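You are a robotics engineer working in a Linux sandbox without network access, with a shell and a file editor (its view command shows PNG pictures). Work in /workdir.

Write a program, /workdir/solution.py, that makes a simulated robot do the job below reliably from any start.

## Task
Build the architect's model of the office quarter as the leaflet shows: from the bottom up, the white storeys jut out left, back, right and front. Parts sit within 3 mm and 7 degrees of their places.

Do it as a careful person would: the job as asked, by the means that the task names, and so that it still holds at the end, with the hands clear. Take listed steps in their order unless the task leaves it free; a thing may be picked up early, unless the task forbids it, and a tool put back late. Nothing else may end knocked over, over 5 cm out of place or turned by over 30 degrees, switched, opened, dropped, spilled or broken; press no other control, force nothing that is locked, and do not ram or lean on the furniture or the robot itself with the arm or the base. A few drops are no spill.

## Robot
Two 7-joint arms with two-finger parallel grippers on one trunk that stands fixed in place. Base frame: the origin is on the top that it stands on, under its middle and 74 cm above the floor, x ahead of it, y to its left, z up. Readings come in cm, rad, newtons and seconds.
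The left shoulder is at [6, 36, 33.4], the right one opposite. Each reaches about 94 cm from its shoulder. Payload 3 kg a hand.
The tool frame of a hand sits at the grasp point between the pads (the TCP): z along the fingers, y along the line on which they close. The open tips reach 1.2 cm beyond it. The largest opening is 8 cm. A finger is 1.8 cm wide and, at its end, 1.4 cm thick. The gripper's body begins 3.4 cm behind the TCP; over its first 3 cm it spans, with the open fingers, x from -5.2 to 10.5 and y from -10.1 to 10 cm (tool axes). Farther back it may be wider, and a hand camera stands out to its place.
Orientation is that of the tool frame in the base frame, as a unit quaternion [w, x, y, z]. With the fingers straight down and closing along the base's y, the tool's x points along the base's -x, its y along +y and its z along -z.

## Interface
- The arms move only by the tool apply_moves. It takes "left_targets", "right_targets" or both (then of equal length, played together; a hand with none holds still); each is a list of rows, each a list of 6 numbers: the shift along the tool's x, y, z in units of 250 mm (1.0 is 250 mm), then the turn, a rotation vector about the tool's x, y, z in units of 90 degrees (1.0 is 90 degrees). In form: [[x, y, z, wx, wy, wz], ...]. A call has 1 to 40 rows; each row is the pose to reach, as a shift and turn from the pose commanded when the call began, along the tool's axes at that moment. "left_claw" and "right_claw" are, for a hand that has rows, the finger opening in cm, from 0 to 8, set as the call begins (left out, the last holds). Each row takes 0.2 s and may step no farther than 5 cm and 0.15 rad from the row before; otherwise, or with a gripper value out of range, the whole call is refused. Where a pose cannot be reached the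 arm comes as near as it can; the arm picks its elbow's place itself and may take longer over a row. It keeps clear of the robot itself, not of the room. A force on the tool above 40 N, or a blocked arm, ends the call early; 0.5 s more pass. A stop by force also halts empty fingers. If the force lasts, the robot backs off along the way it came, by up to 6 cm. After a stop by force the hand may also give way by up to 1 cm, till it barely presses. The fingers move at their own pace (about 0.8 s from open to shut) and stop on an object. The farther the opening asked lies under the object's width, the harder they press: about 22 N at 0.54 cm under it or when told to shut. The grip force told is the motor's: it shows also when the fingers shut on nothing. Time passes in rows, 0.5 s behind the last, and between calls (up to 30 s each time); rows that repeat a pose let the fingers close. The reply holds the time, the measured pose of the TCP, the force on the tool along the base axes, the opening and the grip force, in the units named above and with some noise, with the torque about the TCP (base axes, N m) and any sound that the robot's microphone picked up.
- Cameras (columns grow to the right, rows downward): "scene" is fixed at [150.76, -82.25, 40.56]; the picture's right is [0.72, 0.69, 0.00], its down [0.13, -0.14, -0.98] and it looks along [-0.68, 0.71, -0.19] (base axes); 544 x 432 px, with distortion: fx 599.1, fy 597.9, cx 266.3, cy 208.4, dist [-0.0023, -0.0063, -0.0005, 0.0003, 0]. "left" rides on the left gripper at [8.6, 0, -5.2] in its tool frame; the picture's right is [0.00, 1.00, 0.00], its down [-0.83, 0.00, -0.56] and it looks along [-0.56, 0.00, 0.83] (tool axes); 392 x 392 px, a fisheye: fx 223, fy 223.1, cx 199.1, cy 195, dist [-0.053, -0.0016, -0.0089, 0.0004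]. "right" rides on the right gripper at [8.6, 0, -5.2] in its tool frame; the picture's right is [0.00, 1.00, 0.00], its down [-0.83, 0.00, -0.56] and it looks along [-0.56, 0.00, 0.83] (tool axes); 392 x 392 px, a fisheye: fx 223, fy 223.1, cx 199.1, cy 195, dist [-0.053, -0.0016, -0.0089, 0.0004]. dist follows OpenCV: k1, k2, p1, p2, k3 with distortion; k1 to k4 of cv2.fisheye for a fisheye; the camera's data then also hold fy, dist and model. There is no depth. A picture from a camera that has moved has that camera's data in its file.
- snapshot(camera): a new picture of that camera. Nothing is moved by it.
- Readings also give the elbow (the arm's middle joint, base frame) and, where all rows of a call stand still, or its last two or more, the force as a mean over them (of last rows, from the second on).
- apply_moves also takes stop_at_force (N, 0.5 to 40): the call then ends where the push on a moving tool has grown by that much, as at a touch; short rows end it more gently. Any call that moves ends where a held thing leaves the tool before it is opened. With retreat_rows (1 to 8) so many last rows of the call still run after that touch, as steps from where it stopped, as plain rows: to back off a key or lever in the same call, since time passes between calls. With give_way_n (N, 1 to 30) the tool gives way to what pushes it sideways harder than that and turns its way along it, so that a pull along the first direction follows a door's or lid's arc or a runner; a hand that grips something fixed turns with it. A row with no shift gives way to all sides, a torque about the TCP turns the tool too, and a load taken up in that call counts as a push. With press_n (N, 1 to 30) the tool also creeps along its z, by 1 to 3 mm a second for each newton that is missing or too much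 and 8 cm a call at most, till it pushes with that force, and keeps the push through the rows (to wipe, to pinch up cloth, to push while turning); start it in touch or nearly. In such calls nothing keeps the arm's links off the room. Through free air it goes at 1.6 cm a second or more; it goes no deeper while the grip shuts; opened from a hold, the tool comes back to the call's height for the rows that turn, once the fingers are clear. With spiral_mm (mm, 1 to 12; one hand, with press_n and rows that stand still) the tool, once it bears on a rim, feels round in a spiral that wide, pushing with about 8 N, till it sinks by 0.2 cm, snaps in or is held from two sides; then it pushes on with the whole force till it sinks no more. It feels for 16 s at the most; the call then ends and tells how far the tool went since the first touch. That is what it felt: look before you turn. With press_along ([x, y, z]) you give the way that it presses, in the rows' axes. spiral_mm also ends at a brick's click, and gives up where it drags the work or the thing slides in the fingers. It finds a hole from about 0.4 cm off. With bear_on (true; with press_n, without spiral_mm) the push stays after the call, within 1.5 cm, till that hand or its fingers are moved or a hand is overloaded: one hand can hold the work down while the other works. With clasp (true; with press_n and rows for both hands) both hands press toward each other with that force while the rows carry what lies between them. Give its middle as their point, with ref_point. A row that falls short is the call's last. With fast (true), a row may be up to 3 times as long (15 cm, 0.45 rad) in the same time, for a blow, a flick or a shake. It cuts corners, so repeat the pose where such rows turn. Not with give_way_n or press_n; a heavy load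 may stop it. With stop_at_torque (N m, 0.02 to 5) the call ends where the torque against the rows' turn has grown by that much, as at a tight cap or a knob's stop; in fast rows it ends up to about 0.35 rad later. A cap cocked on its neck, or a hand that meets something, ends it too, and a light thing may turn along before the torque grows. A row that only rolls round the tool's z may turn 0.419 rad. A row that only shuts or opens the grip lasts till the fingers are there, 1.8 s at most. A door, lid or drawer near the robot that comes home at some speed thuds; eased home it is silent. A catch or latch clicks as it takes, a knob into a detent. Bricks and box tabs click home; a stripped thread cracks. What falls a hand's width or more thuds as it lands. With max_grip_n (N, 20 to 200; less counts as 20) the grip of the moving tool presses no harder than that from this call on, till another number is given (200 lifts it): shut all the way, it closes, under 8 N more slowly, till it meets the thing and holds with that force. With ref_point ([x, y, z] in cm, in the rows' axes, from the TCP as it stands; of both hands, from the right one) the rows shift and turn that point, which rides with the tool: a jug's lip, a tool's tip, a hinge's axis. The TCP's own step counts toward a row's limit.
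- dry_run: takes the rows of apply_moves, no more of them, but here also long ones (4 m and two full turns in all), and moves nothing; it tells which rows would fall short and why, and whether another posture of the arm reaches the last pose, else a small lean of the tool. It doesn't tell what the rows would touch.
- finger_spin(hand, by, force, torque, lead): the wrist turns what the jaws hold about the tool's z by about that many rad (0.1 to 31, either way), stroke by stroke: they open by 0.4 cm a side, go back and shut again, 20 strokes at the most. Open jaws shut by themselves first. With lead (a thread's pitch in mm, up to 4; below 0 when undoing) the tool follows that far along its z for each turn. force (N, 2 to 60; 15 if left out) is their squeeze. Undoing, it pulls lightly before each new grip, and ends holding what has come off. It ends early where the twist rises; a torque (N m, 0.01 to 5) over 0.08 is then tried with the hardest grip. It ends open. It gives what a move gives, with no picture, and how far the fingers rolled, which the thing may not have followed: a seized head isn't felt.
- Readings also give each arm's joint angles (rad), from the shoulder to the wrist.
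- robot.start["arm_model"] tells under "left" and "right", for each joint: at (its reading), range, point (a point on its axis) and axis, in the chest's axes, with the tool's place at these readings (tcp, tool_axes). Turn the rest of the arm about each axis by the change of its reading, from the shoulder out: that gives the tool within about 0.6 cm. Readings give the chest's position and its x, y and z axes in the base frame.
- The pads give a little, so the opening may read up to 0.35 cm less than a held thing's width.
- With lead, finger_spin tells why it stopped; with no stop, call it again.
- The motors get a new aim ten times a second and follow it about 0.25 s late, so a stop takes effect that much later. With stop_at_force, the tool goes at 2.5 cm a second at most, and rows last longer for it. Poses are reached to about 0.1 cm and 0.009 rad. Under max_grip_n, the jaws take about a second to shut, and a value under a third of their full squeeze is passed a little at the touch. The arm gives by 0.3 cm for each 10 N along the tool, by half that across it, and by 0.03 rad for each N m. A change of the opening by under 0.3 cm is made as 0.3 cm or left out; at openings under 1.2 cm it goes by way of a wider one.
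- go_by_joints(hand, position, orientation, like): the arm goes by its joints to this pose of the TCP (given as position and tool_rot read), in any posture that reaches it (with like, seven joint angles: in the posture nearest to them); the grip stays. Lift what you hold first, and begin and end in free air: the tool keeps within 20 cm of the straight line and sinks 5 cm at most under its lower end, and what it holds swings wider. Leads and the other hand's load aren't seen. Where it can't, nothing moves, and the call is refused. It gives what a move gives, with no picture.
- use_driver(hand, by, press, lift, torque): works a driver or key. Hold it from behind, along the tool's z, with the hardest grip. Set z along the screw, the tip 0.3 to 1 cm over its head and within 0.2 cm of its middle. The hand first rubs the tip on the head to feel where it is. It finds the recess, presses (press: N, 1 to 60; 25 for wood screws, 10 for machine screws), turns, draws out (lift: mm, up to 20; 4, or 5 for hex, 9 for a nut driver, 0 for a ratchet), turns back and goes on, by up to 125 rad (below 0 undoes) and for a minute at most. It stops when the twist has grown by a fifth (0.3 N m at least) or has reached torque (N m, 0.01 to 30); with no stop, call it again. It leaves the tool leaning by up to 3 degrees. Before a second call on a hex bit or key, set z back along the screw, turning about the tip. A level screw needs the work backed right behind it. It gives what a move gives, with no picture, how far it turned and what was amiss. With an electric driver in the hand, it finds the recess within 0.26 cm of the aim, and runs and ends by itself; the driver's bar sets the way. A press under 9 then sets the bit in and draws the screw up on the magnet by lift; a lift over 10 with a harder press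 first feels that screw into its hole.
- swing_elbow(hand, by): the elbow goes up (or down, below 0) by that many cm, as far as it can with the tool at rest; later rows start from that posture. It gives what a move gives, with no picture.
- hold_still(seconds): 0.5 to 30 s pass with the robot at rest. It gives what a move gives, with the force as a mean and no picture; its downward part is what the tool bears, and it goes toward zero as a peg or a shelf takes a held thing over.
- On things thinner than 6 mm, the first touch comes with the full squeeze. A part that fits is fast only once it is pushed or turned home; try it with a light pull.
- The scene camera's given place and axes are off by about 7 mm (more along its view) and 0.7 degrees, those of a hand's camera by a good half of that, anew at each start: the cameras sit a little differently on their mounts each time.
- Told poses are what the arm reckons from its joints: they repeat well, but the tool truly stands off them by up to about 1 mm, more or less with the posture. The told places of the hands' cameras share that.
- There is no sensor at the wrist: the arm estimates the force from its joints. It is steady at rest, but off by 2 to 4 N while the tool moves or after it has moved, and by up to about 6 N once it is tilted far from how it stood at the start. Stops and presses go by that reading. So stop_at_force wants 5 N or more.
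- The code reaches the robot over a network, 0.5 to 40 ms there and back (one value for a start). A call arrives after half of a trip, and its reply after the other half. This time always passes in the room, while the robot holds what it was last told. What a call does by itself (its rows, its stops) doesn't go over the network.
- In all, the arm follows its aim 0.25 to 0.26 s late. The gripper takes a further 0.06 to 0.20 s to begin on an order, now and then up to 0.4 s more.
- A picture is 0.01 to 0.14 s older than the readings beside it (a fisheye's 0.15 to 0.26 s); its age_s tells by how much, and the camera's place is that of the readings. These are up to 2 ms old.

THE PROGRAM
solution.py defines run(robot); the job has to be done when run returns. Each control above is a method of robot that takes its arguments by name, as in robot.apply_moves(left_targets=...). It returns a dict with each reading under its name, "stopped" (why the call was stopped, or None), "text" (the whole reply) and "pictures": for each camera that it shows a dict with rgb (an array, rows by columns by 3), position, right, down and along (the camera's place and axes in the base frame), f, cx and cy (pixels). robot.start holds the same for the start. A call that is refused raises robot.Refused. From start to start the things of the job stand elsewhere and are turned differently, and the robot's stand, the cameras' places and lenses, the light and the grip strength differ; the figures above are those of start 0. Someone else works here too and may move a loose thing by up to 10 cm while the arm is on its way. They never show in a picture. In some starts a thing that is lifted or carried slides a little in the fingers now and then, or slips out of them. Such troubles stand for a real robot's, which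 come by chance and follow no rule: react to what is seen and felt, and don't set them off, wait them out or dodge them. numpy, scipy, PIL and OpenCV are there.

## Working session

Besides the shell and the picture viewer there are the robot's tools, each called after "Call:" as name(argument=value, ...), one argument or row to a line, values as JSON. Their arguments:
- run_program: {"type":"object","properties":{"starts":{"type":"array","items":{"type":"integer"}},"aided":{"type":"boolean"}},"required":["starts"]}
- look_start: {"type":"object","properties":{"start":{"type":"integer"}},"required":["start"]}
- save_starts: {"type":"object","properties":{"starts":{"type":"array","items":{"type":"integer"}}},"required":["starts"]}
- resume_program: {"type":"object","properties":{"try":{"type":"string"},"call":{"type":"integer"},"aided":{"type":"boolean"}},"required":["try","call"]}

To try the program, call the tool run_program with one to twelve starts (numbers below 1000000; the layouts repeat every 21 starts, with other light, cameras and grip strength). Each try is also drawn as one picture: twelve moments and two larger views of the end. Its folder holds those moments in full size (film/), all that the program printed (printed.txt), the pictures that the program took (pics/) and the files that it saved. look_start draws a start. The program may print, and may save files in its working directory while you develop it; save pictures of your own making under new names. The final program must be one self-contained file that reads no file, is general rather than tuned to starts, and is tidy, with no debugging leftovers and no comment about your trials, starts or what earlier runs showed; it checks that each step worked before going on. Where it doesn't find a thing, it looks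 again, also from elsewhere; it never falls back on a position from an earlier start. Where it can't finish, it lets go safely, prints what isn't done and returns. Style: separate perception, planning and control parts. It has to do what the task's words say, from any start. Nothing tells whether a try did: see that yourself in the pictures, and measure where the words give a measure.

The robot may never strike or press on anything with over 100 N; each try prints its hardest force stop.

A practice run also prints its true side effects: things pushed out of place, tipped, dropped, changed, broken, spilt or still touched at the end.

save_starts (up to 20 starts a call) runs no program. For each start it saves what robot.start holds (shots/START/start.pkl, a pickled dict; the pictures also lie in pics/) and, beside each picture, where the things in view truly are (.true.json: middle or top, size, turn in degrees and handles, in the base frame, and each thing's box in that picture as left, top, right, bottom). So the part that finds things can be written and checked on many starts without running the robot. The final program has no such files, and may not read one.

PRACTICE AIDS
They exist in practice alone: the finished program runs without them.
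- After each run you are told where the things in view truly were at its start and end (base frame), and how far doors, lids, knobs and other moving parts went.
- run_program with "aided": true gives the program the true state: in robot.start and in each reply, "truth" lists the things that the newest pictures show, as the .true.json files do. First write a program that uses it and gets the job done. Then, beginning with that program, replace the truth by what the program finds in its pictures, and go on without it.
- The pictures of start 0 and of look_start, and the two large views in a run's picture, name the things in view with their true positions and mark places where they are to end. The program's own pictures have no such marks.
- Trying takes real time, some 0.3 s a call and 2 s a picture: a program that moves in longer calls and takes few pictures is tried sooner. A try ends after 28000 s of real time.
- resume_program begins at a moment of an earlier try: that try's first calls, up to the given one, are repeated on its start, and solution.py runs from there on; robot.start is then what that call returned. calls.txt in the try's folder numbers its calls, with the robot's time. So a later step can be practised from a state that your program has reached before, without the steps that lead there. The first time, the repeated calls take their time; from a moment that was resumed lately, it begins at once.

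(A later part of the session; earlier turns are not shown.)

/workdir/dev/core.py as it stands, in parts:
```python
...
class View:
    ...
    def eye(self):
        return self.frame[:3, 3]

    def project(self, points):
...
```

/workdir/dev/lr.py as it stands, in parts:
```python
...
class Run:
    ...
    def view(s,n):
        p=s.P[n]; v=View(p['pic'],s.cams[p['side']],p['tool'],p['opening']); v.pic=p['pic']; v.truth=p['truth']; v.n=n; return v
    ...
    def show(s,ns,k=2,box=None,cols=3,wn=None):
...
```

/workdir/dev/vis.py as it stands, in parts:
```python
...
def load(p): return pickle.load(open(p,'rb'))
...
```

Call:
run_program(
  starts=[12,13,14,15,16,17,18,19,20,3,5,9],
  aided=true,
)

```text
start 12: the program ran to its end; ended at 936 s after 437 calls; force stops 0; side effects: none; picture: runs/012_start12/film.png
truly, at the start (base frame, cm): site plinth middle [48.5, 10.9, 2.2], turned 90.0 degrees; lobby block middle [64.9, -11.3, 2.4], turned 118.0 degrees; jutting storey middle [65.0, -20.3, 2.5], turned 90.0 degrees; jutting storey middle [57.0, -20.4, 2.5], turned -90.0 degrees; jutting storey middle [56.5, -9.0, 2.5], turned 90.0 degrees; jutting storey middle [48.7, -20.3, 2.5], turned 93.0 degrees; roof garden middle [48.2, -9.1, 2.1], turned 82.0 degrees; tower top middle [36.2, -15.8, 1.9], turned 141.0 degrees; spire middle [57.5, 35.2, 3.7], turned 148.0 degrees; wing floor middle [69.5, 41.2, 2.2], turned 80.0 degrees; wing floor middle [60.1, 45.4, 2.3], turned 178.0 degrees; solar roof middle [47.1, 36.8, 1.7], turned 135.0 degrees; round hall middle [68.8, 8.6, 2.4], turned -180.0 degrees; dome middle [56.0, 30.4, 2.4], turned 90.0 degrees; footbridge middle [39.8, 45.4, 2.6], turned 22.0 degrees; model tree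 middle [61.3, 5.0, 2.2], turned -99.0 degrees
truly, at the end (base frame, cm): site plinth middle [48.5, 10.9, 2.2], turned 90.0 degrees; lobby block middle [45.0, 5.0, 4.2], turned 90.0 degrees; jutting storey middle [45.0, 6.3, 11.3], turned 89.0 degrees; jutting storey middle [45.1, 3.7, 6.5], turned -90.0 degrees; jutting storey middle [43.8, 5.0, 8.9], turned 180.0 degrees; jutting storey middle [46.3, 5.0, 13.6], turned -1.0 degrees; roof garden middle [45.0, 5.0, 15.6], turned 90.0 degrees; tower top middle [45.0, 5.0, 17.3], turned -90.0 degrees; spire middle [45.0, 5.0, 20.4], turned 98.0 degrees; wing floor middle [42.6, 17.7, 6.1], turned -90.0 degrees; wing floor middle [42.5, 17.8, 4.1], turned 90.0 degrees; solar roof middle [42.5, 17.7, 7.5], turned 90.0 degrees; round hall middle [54.0, 18.8, 4.2], turned 150.0 degrees; dome middle [54.1, 18.7, 6.4], turned 40.0 degrees; footbridge middle [53.5, 11.0, 3.3], turned -90.0 degrees; model tree middle [55.9, 5.2, 4.1], turned -15.0 degrees
The model is built.
3278 s, 437 calls, 117 pictures

start 13: the program ran to its end; ended at 1095 s after 501 calls; force stops 0; side effects: none; picture: runs/012_start13/film.png
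truly, at the start (base frame, cm): site plinth middle [49.0, 12.8, 2.2], turned 90.0 degrees; lobby block middle [66.5, -4.9, 2.4], turned -66.0 degrees; jutting storey middle [65.5, -18.4, 2.5], turned 90.0 degrees; jutting storey middle [57.5, -18.5, 2.5], turned -90.0 degrees; jutting storey middle [57.0, -7.1, 2.5], turned 90.0 degrees; jutting storey middle [49.2, -18.4, 2.5], turned 93.0 degrees; roof garden middle [48.7, -7.2, 2.1], turned 82.0 degrees; tower top middle [37.8, -14.5, 2.1], turned 13.0 degrees; spire middle [62.7, 11.2, 3.7], turned 165.0 degrees; wing floor middle [70.6, 42.5, 2.0], turned 77.0 degrees; wing floor middle [57.3, 43.3, 2.3], turned 86.0 degrees; solar roof middle [50.1, 46.9, 1.7], turned -102.0 degrees; round hall middle [52.4, 29.6, 2.4], turned -144.0 degrees; dome middle [48.9, 37.2, 2.4], turned 83.0 degrees; footbridge middle [37.2, 39.2, 2.2], turned -35.0 degrees; model tree middle [68.7, 1.6, 2.0], turned -6.0 degrees
truly, at the end (base frame, cm): site plinth middle [49.0, 12.8, 2.2], turned 90.0 degrees; lobby block middle [45.5, 6.9, 4.2], turned 0.0 degrees; jutting storey middle [45.5, 8.1, 11.3], turned 90.0 degrees; jutting storey middle [45.5, 5.6, 6.5], turned -90.0 degrees; jutting storey middle [44.2, 6.9, 8.9], turned 180.0 degrees; jutting storey middle [46.8, 6.9, 13.6], turned 0.0 degrees; roof garden middle [45.5, 6.9, 15.6], turned 90.0 degrees; tower top middle [45.6, 6.9, 17.3], turned 0.0 degrees; spire middle [45.5, 6.9, 20.4], turned 141.0 degrees; wing floor middle [43.0, 19.6, 6.1], turned -90.0 degrees; wing floor middle [43.0, 19.6, 4.1], turned -90.0 degrees; solar roof middle [43.0, 19.7, 7.5], turned 90.0 degrees; round hall middle [54.5, 20.6, 4.2], turned 138.0 degrees; dome middle [54.5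, 20.6, 6.4], turned 65.0 degrees; footbridge middle [54.0, 12.8, 3.3], turned -90.0 degrees; model tree middle [56.3, 7.0, 4.1], turned 15.0 degrees
lower wing floor: the hand met something on its way to the wing floor.
tree 2: it does not sit right.
Checking: the right arm did not get through: the arm fell short.
The model is built.
3301 s, 501 calls, 137 pictures

start 14: the program ran to its end; ended at 2073 s after 800 calls; force stops 0; side effects: none; picture: runs/012_start14/film.png
truly, at the start (base frame, cm): site plinth middle [48.9, 12.0, 2.2], turned 90.0 degrees; lobby block middle [65.3, -8.0, 2.4], turned 95.0 degrees; jutting storey middle [65.6, -19.2, 2.5], turned 90.0 degrees; jutting storey middle [57.6, -19.3, 2.5], turned -90.0 degrees; jutting storey middle [57.0, -7.9, 2.5], turned 90.0 degrees; jutting storey middle [47.3, -22.5, 2.5], turned -67.0 degrees; roof garden middle [48.7, -8.0, 2.1], turned 82.0 degrees; tower top middle [36.3, -20.4, 1.8], turned -5.0 degrees; spire middle [73.3, 23.1, 0.7], turned 90.0 degrees; wing floor middle [68.2, 46.8, 2.3], turned -145.0 degrees; wing floor middle [57.1, 42.5, 2.3], turned 86.0 degrees; solar roof middle [47.2, 44.2, 1.7], turned -45.0 degrees; round hall middle [50.1, 28.6, 2.4], turned -20.0 degrees; dome middle [57.3, 28.5, 2.4], turned 178.0 degrees; footbridge middle [39.7, 39.4, 2.6], turned -93.0 degrees; model tree middle [68.2, 0.5, 2.0], turned 33.0 degrees
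truly, at the end (base frame, cm): site plinth middle [49.0, 12.0, 2.2], turned 90.0 degrees; lobby block middle [45.5, 6.0, 4.2], turned -180.0 degrees; jutting storey middle [45.6, 7.4, 11.3], turned 91.0 degrees; jutting storey middle [46.9, 6.2, 13.6], turned 1.0 degrees; jutting storey middle [44.3, 6.1, 8.9], turned -179.0 degrees; jutting storey middle [45.6, 4.8, 6.5], turned -89.0 degrees; roof garden middle [45.6, 6.1, 15.6], turned 90.0 degrees; tower top middle [45.7, 6.1, 17.3], turned 0.0 degrees; spire middle [73.3, 23.1, 0.7], turned 90.0 degrees; wing floor middle [43.0, 18.7, 4.1], turned 90.0 degrees; wing floor middle [42.9, 18.7, 6.1], turned -89.0 degrees; solar roof middle [42.9, 18.7, 7.5], turned -89.0 degrees; round hall middle [54.4, 19.8, 4.2], turned 89.0 degrees; dome middle [54.4, 19.8, 6.4], turned -145.0 degrees; footbridge middle [54.0, 12.1, 3.3], turned 90.0 degrees; model tree middle [52.4, 2.0, 4.1], turned -75.0 degrees
tower top: the hand met something on its way to the tower top.
spire: the spire is not where it was.
spire: the spire is not where it was.
spire: the spire is not where it was.
spire: the spire is not where it was.
spire: the spire is not where it was.
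spire: the spire is not where it was.
spire: the spire is not where it was.
spire: the spire is not where it was.
spire: the spire is not where it was.
 "solution.py", line 2029, in travel
    stopped = self.play(arm, tools + (tools[-1:] or [arm.tool]) * 2, opening)
  File "solution.py", line 2016, in play
    stopped = self.command("apply_moves", **{f"{arm.side}_targets": rows.tolist()}, **options)
  File "solution.py", line 1998, in command
    reply = getattr(self.robot, name)(**arguments)
  File "solution.py", line 2637, in f
    if DBG['calls'] > 800 or time.time() - DBG['t0'] > 6300: raise RuntimeError('debug limit')
                                                             ^^^^^^^^^^^^^^^^^^^^^^^^^^^^^^^^^
RuntimeError: debug limit

5343 s, 801 calls, 265 pictures

start 15: the program ran to its end; ended at 1689 s after 800 calls; force stops 0; side effects: none; picture: runs/012_start15/film.png
truly, at the start (base frame, cm): site plinth middle [51.4, 9.2, 2.2], turned -91.0 degrees; lobby block middle [67.4, -9.2, 2.4], turned 103.0 degrees; jutting storey middle [67.1, -20.2, 2.5], turned 93.0 degrees; jutting storey middle [59.2, -20.8, 2.5], turned -87.0 degrees; jutting storey middle [58.0, -9.4, 2.5], turned 93.0 degrees; jutting storey middle [50.9, -21.2, 2.5], turned 96.0 degrees; roof garden middle [49.7, -10.0, 2.1], turned 85.0 degrees; tower top middle [39.5, -16.9, 2.1], turned -18.0 degrees; spire middle [74.1, 21.7, 0.7], turned 92.0 degrees; wing floor middle [66.8, 41.8, 2.3], turned -47.0 degrees; wing floor middle [55.2, 40.9, 2.3], turned 89.0 degrees; solar roof middle [49.0, 43.9, 1.7], turned 92.0 degrees; round hall middle [66.8, 30.8, 2.4], turned -7.0 degrees; dome middle [51.5, 27.1, 2.4], turned -84.0 degrees; footbridge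 middle [41.4, 44.3, 2.6], turned 103.0 degrees; model tree middle [68.2, -2.5, 2.1], turned 166.0 degrees
truly, at the end (base frame, cm): site plinth middle [51.4, 9.2, 2.2], turned -91.0 degrees; lobby block middle [55.1, 15.2, 4.2], turned 179.0 degrees; jutting storey middle [53.9, 15.3, 13.6], turned 179.0 degrees; jutting storey middle [55.2, 14.0, 11.3], turned -91.0 degrees; jutting storey middle [55.1, 16.5, 6.5], turned 89.0 degrees; jutting storey middle [56.4, 15.2, 8.9], turned -1.0 degrees; roof garden middle [55.3, 15.3, 15.6], turned 179.0 degrees; tower top middle [55.3, 15.4, 17.3], turned -1.0 degrees; spire middle [55.2, 15.4, 20.4], turned -73.0 degrees; wing floor middle [57.4, 2.3, 4.1], turned -91.0 degrees; wing floor middle [57.4, 2.4, 6.1], turned -91.0 degrees; solar roof middle [57.4, 2.4, 7.5], turned -91.0 degrees; round hall middle [45.9, 1.5, 4.2], turned -77.0 degrees; dome middle [45.9, 1.5, 6.4], turned -115.0 degrees; footbridge middle [46.5, 9.2, 3.3], turned 89.0 degrees; model tree middle [44.2, 15.1, 4.1], turned 44.0 degrees
solar roof: the solar roof slipped out of the fingers.
tree 1: it does not sit right.
tree 4: it does not sit right.
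tree 4: it does not sit right.
spire: the tower top is not seen at its place.
While recovering: the spire had to be left where it was.
While recovering: the left arm did not get through: stopped in row 13 (left hand): the arm was blocked (upper arm on something outside); the commanded pose is now the measured one.
While recovering: the left arm did not get through: stopped in row 14 (left hand): the arm was blocked (upper arm on something outside); the commanded pose is now the measured one.
While recovering: the left arm did not get through: stopped in row 12 (left hand): the arm was blocked; the commanded pose is now the measured one.
tree 3: it does not sit right.
^^^^^
  File "solution.py", line 2650, in new
    t = time.process_time(); r = old(*a, **k)
                                 ~~~^^^^^^^^^
  File "solution.py", line 1983, in picture
    return View(self.robot.snapshot(camera=arm.side)["pictures"][arm.side], arm.camera, arm.tool, arm.opening)
                ~~~~~~~~~~~~~~~~~~~^^^^^^^^^^^^^^^^^
  File "solution.py", line 2637, in f
    if DBG['calls'] > 800 or time.time() - DBG['t0'] > 6300: raise RuntimeError('debug limit')
                                                             ^^^^^^^^^^^^^^^^^^^^^^^^^^^^^^^^^
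RuntimeError: debug limit

5537 s, 801 calls, 218 pictures

start 16: the program ran to its end; ended at 1434 s after 606 calls; force stops 0; side effects: none; picture: runs/012_start16/film.png
truly, at the start (base frame, cm): site plinth middle [48.3, 15.4, 2.2], turned 90.0 degrees; lobby block middle [69.4, 2.5, 2.2], turned -89.0 degrees; jutting storey middle [66.3, -14.6, 2.5], turned -23.0 degrees; jutting storey middle [56.8, -15.9, 2.5], turned -90.0 degrees; jutting storey middle [56.3, -4.5, 2.5], turned 90.0 degrees; jutting storey middle [48.5, -15.8, 2.5], turned 93.0 degrees; roof garden middle [48.0, -4.6, 2.1], turned 82.0 degrees; tower top middle [39.9, -22.3, 1.9], turned 114.0 degrees; spire middle [60.1, 13.2, 2.1], turned -107.0 degrees; wing floor middle [67.0, 49.9, 2.3], turned -14.0 degrees; wing floor middle [56.7, 45.9, 2.3], turned 86.0 degrees; solar roof middle [48.4, 45.9, 1.7], turned 95.0 degrees; round hall middle [64.4, 34.9, 2.4], turned 90.0 degrees; dome middle [49.6, 35.7, 2.4], turned -79.0 degrees; footbridge middle [42.7, 38.0, 2.6], turned 96.0 degrees; model tree middle [62.3, 4.1, 2.3], turned -134.0 degrees
truly, at the end (base frame, cm): site plinth middle [48.3, 15.4, 2.2], turned 90.0 degrees; lobby block middle [44.8, 9.4, 4.2], turned 0.0 degrees; jutting storey middle [44.9, 8.1, 6.5], turned -90.0 degrees; jutting storey middle [46.2, 9.3, 13.6], turned 0.0 degrees; jutting storey middle [43.6, 9.3, 8.9], turned -180.0 degrees; jutting storey middle [44.9, 10.6, 11.3], turned 90.0 degrees; roof garden middle [44.9, 9.2, 15.6], turned 90.0 degrees; tower top middle [44.9, 9.2, 17.3], turned 0.0 degrees; spire middle [44.9, 9.2, 20.4], turned -135.0 degrees; wing floor middle [42.4, 22.2, 6.1], turned -90.0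 degrees; wing floor middle [42.4, 22.2, 4.1], turned -90.0 degrees; solar roof middle [42.4, 22.2, 7.5], turned -90.0 degrees; round hall middle [53.9, 23.2, 4.2], turned 84.0 degrees; dome middle [53.9, 23.1, 6.4], turned -100.0 degrees; footbridge middle [53.3, 15.4, 3.3], turned 90.0 degrees; model tree middle [55.8, 9.4, 4.1], turned 15.0 degrees
tree 3: the tree is not where it was.
tree 4: it does not sit right.
spire: the hand met something on its way to the spire.
The model is built.
4107 s, 606 calls, 174 pictures

start 17: the program ran to its end; ended at 1520 s after 632 calls; force stops 0; side effects: none; picture: runs/012_start17/film.png
truly, at the start (base frame, cm): site plinth middle [49.0, 12.8, 2.2], turned 90.0 degrees; lobby block middle [65.0, -9.4, 2.4], turned 159.0 degrees; jutting storey middle [65.5, -18.4, 2.5], turned 90.0 degrees; jutting storey middle [57.8, -18.8, 2.5], turned 95.0 degrees; jutting storey middle [57.0, -7.1, 2.5], turned 90.0 degrees; jutting storey middle [49.2, -18.4, 2.5], turned 93.0 degrees; roof garden middle [47.9, -8.1, 2.1], turned -64.0 degrees; tower top middle [36.0, -19.8, 1.7], turned -66.0 degrees; spire middle [48.1, 29.7, 3.7], turned 38.0 degrees; wing floor middle [65.5, 43.3, 2.3], turned 93.0 degrees; wing floor middle [57.3, 43.3, 2.3], turned 86.0 degrees; solar roof middle [49.0, 43.3, 1.7], turned 95.0 degrees; round hall middle [70.2, 32.0, 2.2], turned -81.0 degrees; dome middle [59.3, 32.9, 2.4], turned 139.0 degrees; footbridge middle [39.1, 33.1, 2.6], turned -120.0 degrees; model tree middle [68.2, -0.8, 2.1], turned -16.0 degrees
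truly, at the end (base frame, cm): site plinth middle [49.0, 12.8, 2.2], turned 90.0 degrees; lobby block middle [45.6, 6.8, 4.2], turned 180.0 degrees; jutting storey middle [46.9, 6.8, 13.6], turned 0.0 degrees; jutting storey middle [45.6, 8.1, 11.3], turned 90.0 degrees; jutting storey middle [44.3, 6.8, 8.9], turned 180.0 degrees; jutting storey middle [45.6, 5.5, 6.5], turned -90.0 degrees; roof garden middle [45.6, 6.8, 15.6], turned 180.0 degrees; tower top middle [45.6, 6.8, 17.3], turned -90.0 degrees; spire middle [45.7, 6.8, 20.4], turned 90.0 degrees; wing floor middle [43.1, 19.5, 6.1], turned 90.0 degrees; wing floor middle [43.1, 19.6, 4.1], turned -90.0 degrees; solar roof middle [43.2, 19.5, 7.5], turned -90.0 degrees; round hall middle [54.6, 20.5, 4.2], turned -111.0 degrees; dome middle [54.6, 20.5, 6.4], turned 134.0 degrees; footbridge middle [54.0, 12.7, 3.3], turned 90.0 degrees; model tree middle [56.4, 7.0, 4.1], turned 74.0 degrees
solar roof: the solar roof slipped out of the fingers.
tree 2: the tree is not where it was.
tree 3: the tree slipped out of the fingers.
storey jutting back: the storey slipped out of the fingers.
storey jutting right: the storey slipped out of the fingers.
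tower top: the left arm did not get through: stopped in row 22 (left hand): the arm was blocked; the commanded pose is now the measured one.
Checking: the right arm did not get through: the arm fell short.
The model is built.
4243 s, 632 calls, 183 pictures

start 18: the program ran to its end; ended at 1504 s after 680 calls; force stops 0; side effects: none; picture: runs/012_start18/film.png
truly, at the start (base frame, cm): site plinth middle [49.0, 12.8, 2.2], turned 90.0 degrees; lobby block middle [68.0, -6.2, 2.4], turned 141.0 degrees; jutting storey middle [67.3, -19.9, 2.5], turned -174.0 degrees; jutting storey middle [57.5, -18.5, 2.5], turned -90.0 degrees; jutting storey middle [57.0, -7.1, 2.5], turned 90.0 degrees; jutting storey middle [49.2, -18.4, 2.5], turned 93.0 degrees; roof garden middle [48.7, -7.2, 2.1], turned 82.0 degrees; tower top middle [40.3, -21.2, 2.1], turned -77.0 degrees; spire middle [69.4, 10.7, 3.7], turned -131.0 degrees; wing floor middle [69.4, 49.6, 2.2], turned -122.0 degrees; wing floor middle [57.3, 43.3, 2.3], turned 86.0 degrees; solar roof middle [49.4, 41.4, 1.7], turned 116.0 degrees; round hall middle [65.0, 32.3, 2.4], turned 90.0 degrees; dome middle [49.3, 30.0, 2.4], turned -50.0 degrees; footbridge middle [41.6, 40.0, 2.6], turned -78.0 degrees; model tree middle [70.5, 6.6, 2.5], turned 174.0 degrees
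truly, at the end (base frame, cm): site plinth middle [49.0, 12.8, 2.2], turned 90.0 degrees; lobby block middle [45.5, 6.9, 4.2], turned 180.0 degrees; jutting storey middle [67.3, -19.9, 2.5], turned -174.0 degrees; jutting storey middle [45.6, 8.2, 11.3], turned 90.0 degrees; jutting storey middle [44.3, 6.9, 8.9], turned -180.0 degrees; jutting storey middle [45.6, 5.6, 6.5], turned -90.0 degrees; roof garden middle [48.7, -7.2, 2.1], turned 82.0 degrees; tower top middle [40.3, -21.2, 2.1], turned -77.0 degrees; spire middle [69.4, 10.7, 3.7], turned -131.0 degrees; wing floor middle [43.0, 19.6, 6.1], turned -90.0 degrees; wing floor middle [43.0, 19.6, 4.1], turned -90.0 degrees; solar roof middle [43.1, 19.6, 7.5], turned 90.0 degrees; round hall middle [54.5, 20.6, 4.2], turned 13.0 degrees; dome middle [54.6, 20.6, 6.4], turned 74.0 degrees; footbridge middle [54.1, 12.9, 3.3], turned -90.0 degrees; model tree middle [48.6, 19.8, 4.1], turned 36.0 degrees
solar roof: the solar roof slipped out of the fingers.
tree 4: it does not sit right.
Not done: storey jutting front, roof garden, tower top, spire.
4209 s, 680 calls, 215 pictures

start 19: the program ran to its end; ended at 1247 s after 546 calls; force stops 0; side effects: none; picture: runs/012_start19/film.png
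truly, at the start (base frame, cm): site plinth middle [49.0, 12.8, 2.2], turned 90.0 degrees; lobby block middle [68.0, -4.9, 2.4], turned 155.0 degrees; jutting storey middle [65.5, -18.4, 2.5], turned 90.0 degrees; jutting storey middle [57.5, -18.5, 2.5], turned -90.0 degrees; jutting storey middle [57.0, -7.1, 2.5], turned 90.0 degrees; jutting storey middle [49.2, -18.4, 2.5], turned 93.0 degrees; roof garden middle [48.7, -7.2, 2.1], turned 82.0 degrees; tower top middle [36.1, -3.6, 1.7], turned 175.0 degrees; spire middle [68.3, 11.5, 3.7], turned -86.0 degrees; wing floor middle [67.8, 39.5, 2.3], turned -59.0 degrees; wing floor middle [54.8, 47.5, 2.3], turned 104.0 degrees; solar roof middle [47.4, 50.9, 1.5], turned -79.0 degrees; round hall middle [70.2, 27.0, 2.2], turned -131.0 degrees; dome middle [56.5, 32.3, 2.4], turned 90.0 degrees; footbridge middle [38.0, 40.3, 2.2], turned -165.0 degrees; model tree middle [69.2, 3.4, 2.0], turned -69.0 degrees
truly, at the end (base frame, cm): site plinth middle [49.2, 13.0, 2.2], turned 91.0 degrees; lobby block middle [45.8, 6.9, 4.2], turned -179.0 degrees; jutting storey middle [45.8, 8.3, 11.3], turned 91.0 degrees; jutting storey middle [45.8, 5.7, 6.5], turned -89.0 degrees; jutting storey middle [44.5, 6.9, 8.9], turned -179.0 degrees; jutting storey middle [47.1, 7.0, 13.6], turned 1.0 degrees; roof garden middle [45.8, 6.9, 15.6], turned 91.0 degrees; tower top middle [45.9, 6.9, 17.3], turned -179.0 degrees; spire middle [45.9, 6.9, 20.4], turned -120.0 degrees; wing floor middle [43.1, 19.6, 4.1], turned -89.0 degrees; wing floor middle [43.1, 19.6, 6.1], turned 91.0 degrees; solar roof middle [43.1, 19.7, 7.5], turned 91.0 degrees; round hall middle [54.5, 20.9, 4.2], turned -148.0 degrees; dome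 middle [54.5, 20.9, 6.4], turned 44.0 degrees; footbridge middle [54.1, 13.1, 3.3], turned 91.0 degrees; model tree middle [52.8, 3.1, 4.1], turned -30.0 degrees
upper wing floor: the tree is not where it was.
tree 2: it does not sit right.
Checking: the right arm did not get through: the arm fell short.
The model is built.
3837 s, 546 calls, 153 pictures

start 20: the program ran to its end; ended at 943 s after 439 calls; force stops 0; side effects: none; picture: runs/012_start20/film.png
truly, at the start (base frame, cm): site plinth middle [49.2, 9.1, 2.2], turned 89.0 degrees; lobby block middle [69.7, -9.9, 2.3], turned 20.0 degrees; jutting storey middle [65.0, -22.5, 2.5], turned 89.0 degrees; jutting storey middle [57.0, -22.4, 2.5], turned -91.0 degrees; jutting storey middle [56.7, -7.7, 2.5], turned -177.0 degrees; jutting storey middle [48.7, -22.1, 2.5], turned 92.0 degrees; roof garden middle [48.4, -10.9, 2.1], turned 81.0 degrees; tower top middle [38.6, -20.2, 2.1], turned 174.0 degrees; spire middle [62.5, 20.5, 3.7], turned 88.0 degrees; wing floor middle [66.8, 44.4, 2.3], turned -50.0 degrees; wing floor middle [58.2, 39.4, 2.3], turned 85.0 degrees; solar roof middle [49.9, 39.6, 1.7], turned 94.0 degrees; round hall middle [65.7, 28.2, 2.4], turned 89.0 degrees; dome middle [54.4, 26.0, 2.4], turned -122.0 degrees; footbridge middle [38.2, 31.9, 2.2], turned -126.0 degrees; model tree middle [57.4, -29.1, 2.5], turned 126.0 degrees
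truly, at the end (base frame, cm): site plinth middle [49.2, 9.1, 2.2], turned 89.0 degrees; lobby block middle [45.6, 3.2, 4.2], turned 89.0 degrees; jutting storey middle [45.7, 4.5, 11.3], turned 89.0 degrees; jutting storey middle [45.7, 1.9, 6.5], turned -91.0 degrees; jutting storey middle [47.0, 3.2, 13.6], turned -1.0 degrees; jutting storey middle [44.4, 3.3, 8.9], turned 179.0 degrees; roof garden middle [45.7, 3.2, 15.6], turned 89.0 degrees; tower top middle [45.6, 3.2, 17.3], turned -91.0 degrees; spire middle [45.6, 3.2, 20.4], turned 50.0 degrees; wing floor middle [43.5, 16.0, 6.1], turned -91.0 degrees; wing floor middle [43.4, 16.0, 4.1], turned -91.0 degrees; solar roof middle [43.5, 16.0, 7.5], turned -91.0 degrees; round hall middle [55.0, 16.7, 4.2], turned 72.0 degrees; dome middle [55.0, 16.7, 6.4], turned -30.0 degrees; footbridge middle [54.3, 8.9, 3.3], turned 89.0 degrees; model tree middle [49.0, 16.1, 4.1], turned -141.0 degrees
storey jutting left: the storey slipped out of the fingers.
The model is built.
2979 s, 439 calls, 119 pictures

start 3: the program ran to its end; ended at 1108 s after 511 calls; force stops 0; side effects: none; picture: runs/012_start3/film.png
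truly, at the start (base frame, cm): site plinth middle [49.4, 12.7, 2.2], turned 90.0 degrees; lobby block middle [65.8, -7.2, 2.4], turned 95.0 degrees; jutting storey middle [66.0, -18.4, 2.5], turned 90.0 degrees; jutting storey middle [58.0, -18.5, 2.5], turned -90.0 degrees; jutting storey middle [57.5, -7.1, 2.5], turned 90.0 degrees; jutting storey middle [49.8, -18.5, 2.5], turned 93.0 degrees; roof garden middle [49.9, -5.3, 2.1], turned -17.0 degrees; tower top middle [39.7, -4.5, 2.1], turned -157.0 degrees; spire middle [68.4, 22.1, 3.7], turned 168.0 degrees; wing floor middle [60.1, 47.9, 2.3], turned -58.0 degrees; wing floor middle [52.9, 36.9, 2.3], turned 4.0 degrees; solar roof middle [49.6, 49.9, 1.6], turned -77.0 degrees; round hall middle [65.3, 32.3, 2.4], turned 90.0 degrees; dome middle [57.4, 29.8, 2.4], turned 102.0 degrees; footbridge middle [39.3, 41.6, 2.6], turned 98.0 degrees; model tree middle [64.6, -1.1, 2.0], turned 54.0 degrees
truly, at the end (base frame, cm): site plinth middle [49.4, 12.7, 2.2], turned 90.0 degrees; lobby block middle [45.9, 6.7, 4.2], turned -180.0 degrees; jutting storey middle [46.0, 8.1, 11.3], turned 90.0 degrees; jutting storey middle [46.0, 5.5, 6.5], turned -89.0 degrees; jutting storey middle [47.3, 6.8, 13.6], turned 1.0 degrees; jutting storey middle [44.7, 6.8, 8.9], turned -180.0 degrees; roof garden middle [46.0, 6.7, 15.6], turned 1.0 degrees; tower top middle [46.0, 6.7, 17.3], turned 1.0 degrees; spire middle [46.0, 6.7, 20.4], turned 133.0 degrees; wing floor middle [43.4, 19.5, 4.1], turned -90.0 degrees; wing floor middle [43.4, 19.5, 6.1], turned -89.0 degrees; solar roof middle [43.4, 19.5, 7.5], turned 91.0 degrees; round hall middle [54.9, 20.5, 4.2], turned 76.0 degrees; dome middle [54.9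, 20.5, 6.4], turned 129.0 degrees; footbridge middle [54.4, 12.8, 3.3], turned -90.0 degrees; model tree middle [56.8, 7.0, 4.1], turned 15.0 degrees
roof garden: the fingers did not close on the roof garden.
The model is built.
3293 s, 511 calls, 138 pictures

start 5: the program ran to its end; ended at 1230 s after 534 calls; force stops 0; side effects: none; picture: runs/012_start5/film.png
truly, at the start (base frame, cm): site plinth middle [48.4, 12.1, 2.2], turned 89.0 degrees; lobby block middle [69.8, 4.7, 2.1], turned 94.0 degrees; jutting storey middle [64.9, -17.0, 2.5], turned -81.0 degrees; jutting storey middle [56.3, -19.1, 2.5], turned 118.0 degrees; jutting storey middle [56.2, -7.9, 2.5], turned 89.0 degrees; jutting storey middle [48.3, -19.1, 2.5], turned 92.0 degrees; roof garden middle [47.9, -7.9, 2.1], turned 81.0 degrees; tower top middle [41.0, -20.0, 2.1], turned -90.0 degrees; spire middle [69.6, 22.1, 2.8], turned -43.0 degrees; wing floor middle [65.2, 42.4, 2.3], turned 92.0 degrees; wing floor middle [57.5, 50.1, 2.1], turned 78.0 degrees; solar roof middle [48.7, 42.6, 1.7], turned 94.0 degrees; round hall middle [67.2, 28.2, 2.4], turned -103.0 degrees; dome middle [50.3, 33.7, 2.4], turned 9.0 degrees; footbridge middle [40.3, 35.0, 2.6], turned 50.0 degrees; model tree middle [67.4, -1.9, 2.0], turned 102.0 degrees
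truly, at the end (base frame, cm): site plinth middle [48.6, 11.6, 2.2], turned 89.0 degrees; lobby block middle [45.1, 5.7, 4.2], turned -1.0 degrees; jutting storey middle [45.1, 4.4, 6.5], turned -90.0 degrees; jutting storey middle [45.1, 7.0, 11.3], turned 89.0 degrees; jutting storey middle [43.8, 5.7, 8.9], turned 179.0 degrees; jutting storey middle [46.4, 5.7, 13.6], turned -1.0 degrees; roof garden middle [45.1, 5.6, 15.6], turned 89.0 degrees; tower top middle [45.1, 5.6, 17.3], turned -1.0 degrees; spire middle [45.1, 5.6, 20.4], turned -56.0 degrees; wing floor middle [42.7, 18.4, 4.1], turned 89.0 degrees; wing floor middle [42.8, 18.4, 6.1], turned -91.0 degrees; solar roof middle [42.8, 18.4, 7.5], turned -91.0 degrees; round hall middle [54.2, 19.3, 4.2], turned -47.0 degrees; dome middle [54.2, 19.3, 6.4], turned 2.0 degrees; footbridge middle [53.6, 11.5, 3.3], turned -91.0 degrees; model tree middle [56.0, 5.7, 4.1], turned 30.0 degrees
The model is built.
3835 s, 534 calls, 147 pictures

start 9: the program ran to its end; ended at 1333 s after 598 calls; force stops 0; side effects: none; picture: runs/012_start9/film.png
truly, at the start (base frame, cm): site plinth middle [49.2, 8.1, 2.2], turned 88.0 degrees; lobby block middle [67.6, -13.4, 2.4], turned 179.0 degrees; jutting storey middle [64.4, -23.8, 2.5], turned 88.0 degrees; jutting storey middle [56.5, -22.3, 2.5], turned 71.0 degrees; jutting storey middle [56.4, -12.1, 2.5], turned 88.0 degrees; jutting storey middle [48.2, -23.1, 2.5], turned 91.0 degrees; roof garden middle [48.1, -11.9, 2.1], turned 80.0 degrees; tower top middle [38.7, -11.3, 2.1], turned 150.0 degrees; spire middle [63.0, 5.7, 3.7], turned 40.0 degrees; wing floor middle [67.0, 41.8, 2.3], turned -63.0 degrees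; wing floor middle [58.7, 38.2, 2.3], turned 84.0 degrees; solar roof middle [51.7, 38.5, 1.7], turned -89.0 degrees; round hall middle [66.0, 26.9, 2.4], turned 88.0 degrees; dome middle [58.5, 26.5, 2.4], turned -155.0 degrees; footbridge middle [40.7, 30.8, 2.6], turned -65.0 degrees; model tree middle [73.7, -0.9, 1.1], turned 90.0 degrees
truly, at the end (base frame, cm): site plinth middle [49.2, 8.1, 2.2], turned 88.0 degrees; lobby block middle [45.5, 2.3, 4.2], turned -92.0 degrees; jutting storey middle [45.5, 1.0, 6.5], turned -93.0 degrees; jutting storey middle [45.6, 3.6, 11.3], turned 87.0 degrees; jutting storey middle [44.3, 2.4, 8.9], turned 177.0 degrees; jutting storey middle [46.9, 2.2, 13.6], turned -3.0 degrees; roof garden middle [45.6, 2.3, 15.6], turned -3.0 degrees; tower top middle [45.6, 2.4, 17.3], turned -93.0 degrees; spire middle [45.5, 2.4, 20.4], turned 85.0 degrees; wing floor middle [43.5, 15.1, 4.1], turned -92.0 degrees; wing floor middle [43.6, 15.1, 6.1], turned -92.0 degrees; solar roof middle [43.6, 15.0, 7.5], turned -92.0 degrees; round hall middle [55.1, 15.6, 4.2], turned 77.0 degrees; dome middle [55.1, 15.7, 6.4], turned 178.0 degrees; footbridge middle [54.2, 7.8, 3.3], turned -92.0 degrees; model tree middle [52.2, -2.0, 4.1], turned -18.0 degrees
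spire: the tower top is not seen at its place.
spire: the spire cannot be seated as it is held.
While recovering: the spire did not stay where it was put.
The model is built.
3956 s, 598 calls, 163 pictures
```

```bash
cd /workdir
cat dev/sum.sh; grep -n "find storey" -A5 runs/012_start18/log.txt | cut -c1-170 | head -50; grep -n "look_closer" -A4 runs/012_start18/log.txt | cut -c1-150 | head -30
```

```text
#!/bin/bash
# sum.sh LOGDIR : plans that are not plain, and troubles
grep -E "TROUBLE|RESCUE|FAKE|INSPECT|route|PLAN|Error|stands_home False|plinth False|meet (left|right)" $1/log.txt | awk '!(/PLAN/ && /seats True/ && $(NF-3)<5)' | grep -v "the job ends" | awk '!(/meet/ && m++%2)' | cut -c1-${2:-140}
41:[857 c98 p40] find storey 35.7s 
42-      0.48 [ 49.29 -19.71   0.92] lean 0.0 yaw 93.0 truth d [ 0.02 -0.01 -0.03] tilt 0/0.0 dyaw -0.0 
43-      0.37 [56.98 -8.39  1.03] lean 0.8 yaw 90.0 truth d [-0.    0.02  0.07] tilt 0/0.8 dyaw -0.0
44-[937 c105 p43] look_closer 
45-      0.48 [ 49.29 -19.71   0.92] lean 0.0 yaw 93.0 truth d [ 0.02 -0.01 -0.03] tilt 0/0.0 dyaw -0.0 
46-      0.37 [56.98 -8.4   0.91] lean 0.0 yaw 89.8 truth d [-0.01  0.   -0.04] tilt 0/0.0 dyaw -0.2
--
108:[1294 c159 p57] find storey 9.1s
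109-[1294 c159 p57] ==== step 2 solar roof
110-[1295 c159 p57] PLAN solar roof cost 3.6 seats True 1.8s
111-      pick left c2.3 tcp [50.62 39.18  2.4 ] lean 0 yaw -66 w4.4 o6.2 hold [-2.4   0.    1.48]
112-      drop left c1.3 tcp [43.03 17.14  8.21] lean 0 yaw -90 w4.4 o6.2 hold [-2.4   0.    1.48]
113-[1335 c162 p58]   track dome score 0.46 (was 0.66) seen 27 moved [-0.01 -0.    0.   -0.13 -0.04 -0.03] truth d [-0.02 -0.09  0.02] tilt 0/0.1 dyaw 0.0
--
481:[3507 c514 p148] find storey 15.2s 
482-      0.41 [ 57.5  -17.2    0.91] lean 0.0 yaw -89.9 truth d [ 0.   -0.   -0.04] tilt 0/0.0 dyaw 0.1
483-[3557 c522 p151] look_closer 
484-      0.36 [ 57.5  -17.21   0.91] lean 0.0 yaw -90.1 truth d [-0.   -0.01 -0.04] tilt 0/0.0 dyaw -0.1
485:[3566 c522 p151] find storey 9.5s
486-[3606 c529 p153]   elbow left [-0.16 -0.27 -0.02  2.44 -0.01  0.96 -1.75]
487-[3613 c531 p154] look_closer 
488-      0.36 [ 57.5  -17.21   0.91] lean 0.0 yaw -90.1 truth d [-0.   -0.01 -0.04] tilt 0/0.0 dyaw -0.1
489-[3613 c531 p154] ==== step 13 storey jutting right
490-[3615 c531 p154] PLAN storey cost 2.8 seats True 1.5s
--
512:[3817 c581 p172] find storey 3.0s
513:[3822 c581 p172] find storey 4.2s
514-[3864 c589 p175] look_closer
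515-[3864 c589 p175] ==== step 14 storey jutting front
516-[3864 c589 p175] PLAN none 0.0s
517-[3959 c621 p190]   plinth True 0.41 seen 1205 [48.95 12.79  0.99] lean 0.0 yaw 90.0
518-[3959 c621 p190]   track tower top score 0.46 (was 0.45) seen 134 moved [ 0.01 -0.    0.02  0.19 -0.01  0.03] truth d [-0.02  0.02  0.02] tilt 0/0.4 dyaw 0.1
--
521:[3962 c621 p190] find storey 2.7s
522:[3966 c621 p190] find storey 4.1s
523-[4019 c629 p193] look_closer
524-[4019 c629 p193] ==== step 14 storey jutting front
525-[4019 c629 p193] PLAN none 0.0s
526-[4116 c661 p208]   plinth True 0.40 seen 1067 [48.97 12.77  0.97] lean 0.0 yaw 90.0
527-[4116 c661 p208]   track tower top score 0.46 (was 0.45) seen 84 moved [ 0.01 -0.01  0.01 -0.05  0.02  0.4 ] truth d [-0.01  0.02  0.03] tilt 0/0.3 dyaw 0.5
--
530:[4119 c661 p208] find storey 2.8s
531:[4121 c661 p208] find storey 1.7s
532-[4157 c669 p211] look_closer
533-[4157 c669 p211] ==== step 14 storey jutting front
534-[4157 c669 p211] PLAN none 0.0s
535-[4157 c669 p211] ==== check_model
536-[4200 c679 p215]   plinth True 0.40 seen 856 [48.99 12.79  0.86] lean 0.0 yaw 89.9
11:[513 c66 p28] look_closer 
12-      0.50 [69.21 49.42  0.92] lean 9.3 yaw 57.9 truth d [-0.02 -0.05  0.05] tilt 9/9.3 dyaw -0.1 
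13-      0.45 [57.27 43.2   0.89] lean 0.0 yaw 85.8 truth d [-0.03 -0.1  -0.06] tilt 0/0.0 dyaw -0.2
14-[516 c66 p28] find solar roof 1.9s 
15-      0.55 [49.38 41.35  1.04] lean 0.2 yaw 115.9 truth d [-0.02 -0.05  0.09] tilt 0/0.2 dyaw -0.1
--
20:[619 c73 p31] look_closer
21-[622 c73 p31] find tower top 1.1s 
22-      0.45 [ 40.28 -21.22   0.9 ] lean 0.0 yaw 13.8 truth d [-0.02 -0.02  0.  ] tilt 0/0.0 dyaw 0.8
23-[627 c73 p31] find roof garden 1.9s 
24-      0.57 [48.69 -7.19  0.91] lean 0.0 yaw -7.9 truth d [-0.01  0.01 -0.04] tilt 0/0.0 dyaw 0.1
--
32:[810 c98 p40] look_closer 
33-      0.55 [70.45  6.54  0.01] lean 0.0 yaw -73.0 truth d [-0.05 -0.06  0.01] tilt 0/0.0 dyaw -0.0 
34-      0.50 [54.68 30.84  2.02] lean 89.6 yaw 59.1 truth far 
35-      0.36 [67.34  0.93  1.15] lean 89.9 yaw 90.8 truth far 
36-      0.45 [62.94 17.01  1.9 ] lean 87.2 yaw -156.3 truth far
--
44:[937 c105 p43] look_closer 
45-      0.48 [ 49.29 -19.71   0.92] lean 0.0 yaw 93.0 truth d [ 0.02 -0.01 -0.03] tilt 0/0.0 dyaw -0.0 
46-      0.37 [56.98 -8.4   0.91] lean 0.0 yaw 89.8 truth d [-0.01  0.   -0.04] tilt 0/0.0 dyaw -0.2
47-[938 c105 p43] find spire 1.3s 
48-      0.49 [69.38 10.64  0.9 ] lean 0.0 yaw 0.6 truth d [-0.02 -0.06  0.  ] tilt 0/0.0 dyaw -0.0
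--
50:[979 c114 p46] look_closer 
51-      0.40 [69.39 10.63  0.9 ] lean 0.0 yaw 5.4 truth d [-0.01 -0.07  0.  ] tilt 0/0.0 dyaw 0.0
52-[982 c114 p46] RESCUE tree False 1.5s
53-[983 c114 p46] ==== step 0 lower wing floor
54-[984 c114 p46] PLAN wing floor cost 2.5 seats True 0.6s
--
```

```bash
cd /workdir && cat dev/lr.py; cat dev/vis.py | head -30; python3 - <<'E'
import pickle
for n in (5,):
    p=pickle.load(open('/workdir/runs/012_start18/v%03d.pkl'%n,'rb'))
    for t in p['truth']: print(t['name'],t['centre'],t['tilt'],t['yaw'])
E
```

```text
from data import *
SH={s.name:s for s in KIT}
class R: pass
def arms_of(s=0):
    r=R(); r.start=pickle.load(open(f'/workdir/shots/{s}/start.pkl','rb')); return Driver(r).arms
class Run:
    def __init__(s,d,cal=-1):
        s.d=d if d[0]=='/' else '/workdir/runs/'+d; s.P=[pickle.load(open(f,'rb')) for f in sorted(glob.glob(s.d+'/v*.pkl'))]
        s.cams={'left':Camera(),'right':Camera()}
        for p in s.P:
            s.cams[p['side']].correction=p['correction']; s.cams[p['side']].white=p['white']
            for k,(c,w) in p.get('cams',{}).items(): s.cams[k].correction,s.cams[k].white=c,w
    def view(s,n):
        p=s.P[n]; v=View(p['pic'],s.cams[p['side']],p['tool'],p['opening']); v.pic=p['pic']; v.truth=p['truth']; v.n=n; return v
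    def world(s,n):
        w=s.P[n]['world']; W=World()
        W.board,W.leaflet,W.plinth=Thing(BOARD,w['board']),Thing(LEAFLET,w['leaflet']),Thing(PLINTH,w['plinth'])
        W.loose=[Thing(SH[a],f,sc) for a,f,sc in w['loose']]; W.seated={i:Thing(STEPS[i].shape,f) for i,f in w['seated'].items()}
        return W
    def planner(s,n):
        W=s.world(n); arms=arms_of()
        for a in arms:
            q=s.P[n]['arms'][a.side]; a.tool,a.joints,a.opening=q['tool'],q['joints'],q['opening']; a.camera=s.cams[a.side]
            if q['load']: a.load=Load(Thing(SH[q['load'][0]],a.tool@inverse(q['load'][1])),Grasp(SH[q['load'][0]],*q['load'][1:]))
        return W,arms,Planner(W,arms)
    def show(s,ns,k=2,box=None,cols=3,wn=None):
        ims=[]
        for n in ns:
            W=s.world(wn if wn is not None else min(n+1,len(s.P)-1)); it=[(t.shape,t.frame) for t in W.loose+list(W.seated.values())+[W.plinth]]
            for q in s.P[n]['arms'].values():
                if q['load']: it.append((SH[q['load'][0]],q['tool']@inverse(q['load'][1])))
            im=overlay(s.view(n),it,k,box); cv2.putText(im,str(n),(3,14),0,.5,(255,255,255)); ims.append(im)
        vis.sheet(ims,cols)
import numpy as np, pickle, cv2, glob, json
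from PIL import Image
def load(p): return pickle.load(open(p,'rb'))
def project(pic,P):
    P=np.asarray(P,float); d=P-pic['position']
    x=d@pic['right']; y=d@pic['down']; z=d@pic['along']; k=pic['dist']
    if pic['model']=='fisheye':
        r=np.hypot(x,y)+1e-12; t=np.arctan2(r,z); t2=t*t
        td=t*(1+t2*(k[0]+t2*(k[1]+t2*(k[2]+t2*k[3]))))
        u,v=td*x/r,td*y/r
    else:
        a,b=x/z,y/z; r2=a*a+b*b; s=1+r2*(k[0]+r2*(k[1]+r2*k[4]))
        u=a*s+2*k[2]*a*b+k[3]*(r2+2*a*a); v=b*s+k[2]*(r2+2*b*b)+2*k[3]*a*b
    return np.stack([pic['cx']+pic['f']*u,pic['cy']+pic['fy']*v],-1)
def ray(pic,uv):
    uv=np.asarray(uv,float); a=(uv[...,0]-pic['cx'])/pic['f']; b=(uv[...,1]-pic['cy'])/pic['fy']; k=pic['dist']
    if pic['model']=='fisheye':
        td=np.hypot(a,b)+1e-12; t=td.copy()
        for _ in range(10):
            t2=t*t; t=td/(1+t2*(k[0]+t2*(k[1]+t2*(k[2]+t2*k[3]))))
        x,y,z=np.sin(t)*a/td,np.sin(t)*b/td,np.cos(t)
    else:
        x,y,z=a,b,np.ones_like(a)
    d=x[...,None]*pic['right']+y[...,None]*pic['down']+z[...,None]*pic['along']
    return d/np.linalg.norm(d,axis=-1,keepdims=True)
def onz(pic,uv,z):
    d=ray(pic,uv); return pic['position']+d*((z-pic['position'][2])/d[...,2])[...,None]
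def tri(obs):
    A=np.zeros((3,3));b=np.zeros(3)
    for pic,uv in obs:
site plinth [49.0, 12.8, 2.2] 0 90.0
lobby block [68.0, -6.2, 2.4] 0 141.0
jutting storey [67.3, -19.9, 2.5] 0 -174.0
jutting storey [57.5, -18.5, 2.5] 0 -90.0
jutting storey [57.0, -7.1, 2.5] 0 90.0
jutting storey [49.2, -18.4, 2.5] 0 93.0
roof garden [48.7, -7.2, 2.1] 0 82.0
tower top [40.3, -21.2, 2.1] 0 -77.0
spire [69.4, 10.7, 3.7] 0 -131.0
wing floor [69.4, 49.6, 2.2] 9 -122.0
wing floor [57.3, 43.3, 2.3] 0 86.0
solar roof [49.4, 41.4, 1.7] 0 116.0
round hall [65.0, 32.3, 2.4] 0 90.0
dome [49.3, 30.0, 2.4] 0 -50.0
footbridge [41.6, 40.0, 2.6] 0 -78.0
model tree [70.5, 6.6, 2.5] 0 174.0
```

```bash
cd /workdir/dev && export OMP_NUM_THREADS=1 && cat > t_x.py <<'E'
from lr import *
r=Run('012_start18')
for n in range(0,28):
    v=r.view(n); c=np.array([[62,-19,3.]])
    print(n,r.P[n]['side'],r.P[n]['caller'][-3:],v.eye.round(0),v.project(c).round(0), r.P[n]['white'].round(2)) if np.linalg.norm(v.eye-c)<28 else None
ns=[n for n in range(28) if np.linalg.norm(r.view(n).eye-[62,-19,3])<26][:4]
r.show(ns,k=2,cols=2,wn=46)
E
python3 t_x.py
```

```text
6 right ['survey', 'survey_views', 'look'] [65. -0. 23.] [[ 25. 223.]] [ 5.22 -0.06  0.05]
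10 right ['survey', 'survey_views', 'look'] [ 51. -16.  23.] [[168. 263.]] [ 5.22 -0.06  0.05]
11 right ['survey', 'survey_views', 'look'] [ 64. -16.  23.] [[165. 128.]] [ 5.22 -0.06  0.05]
```

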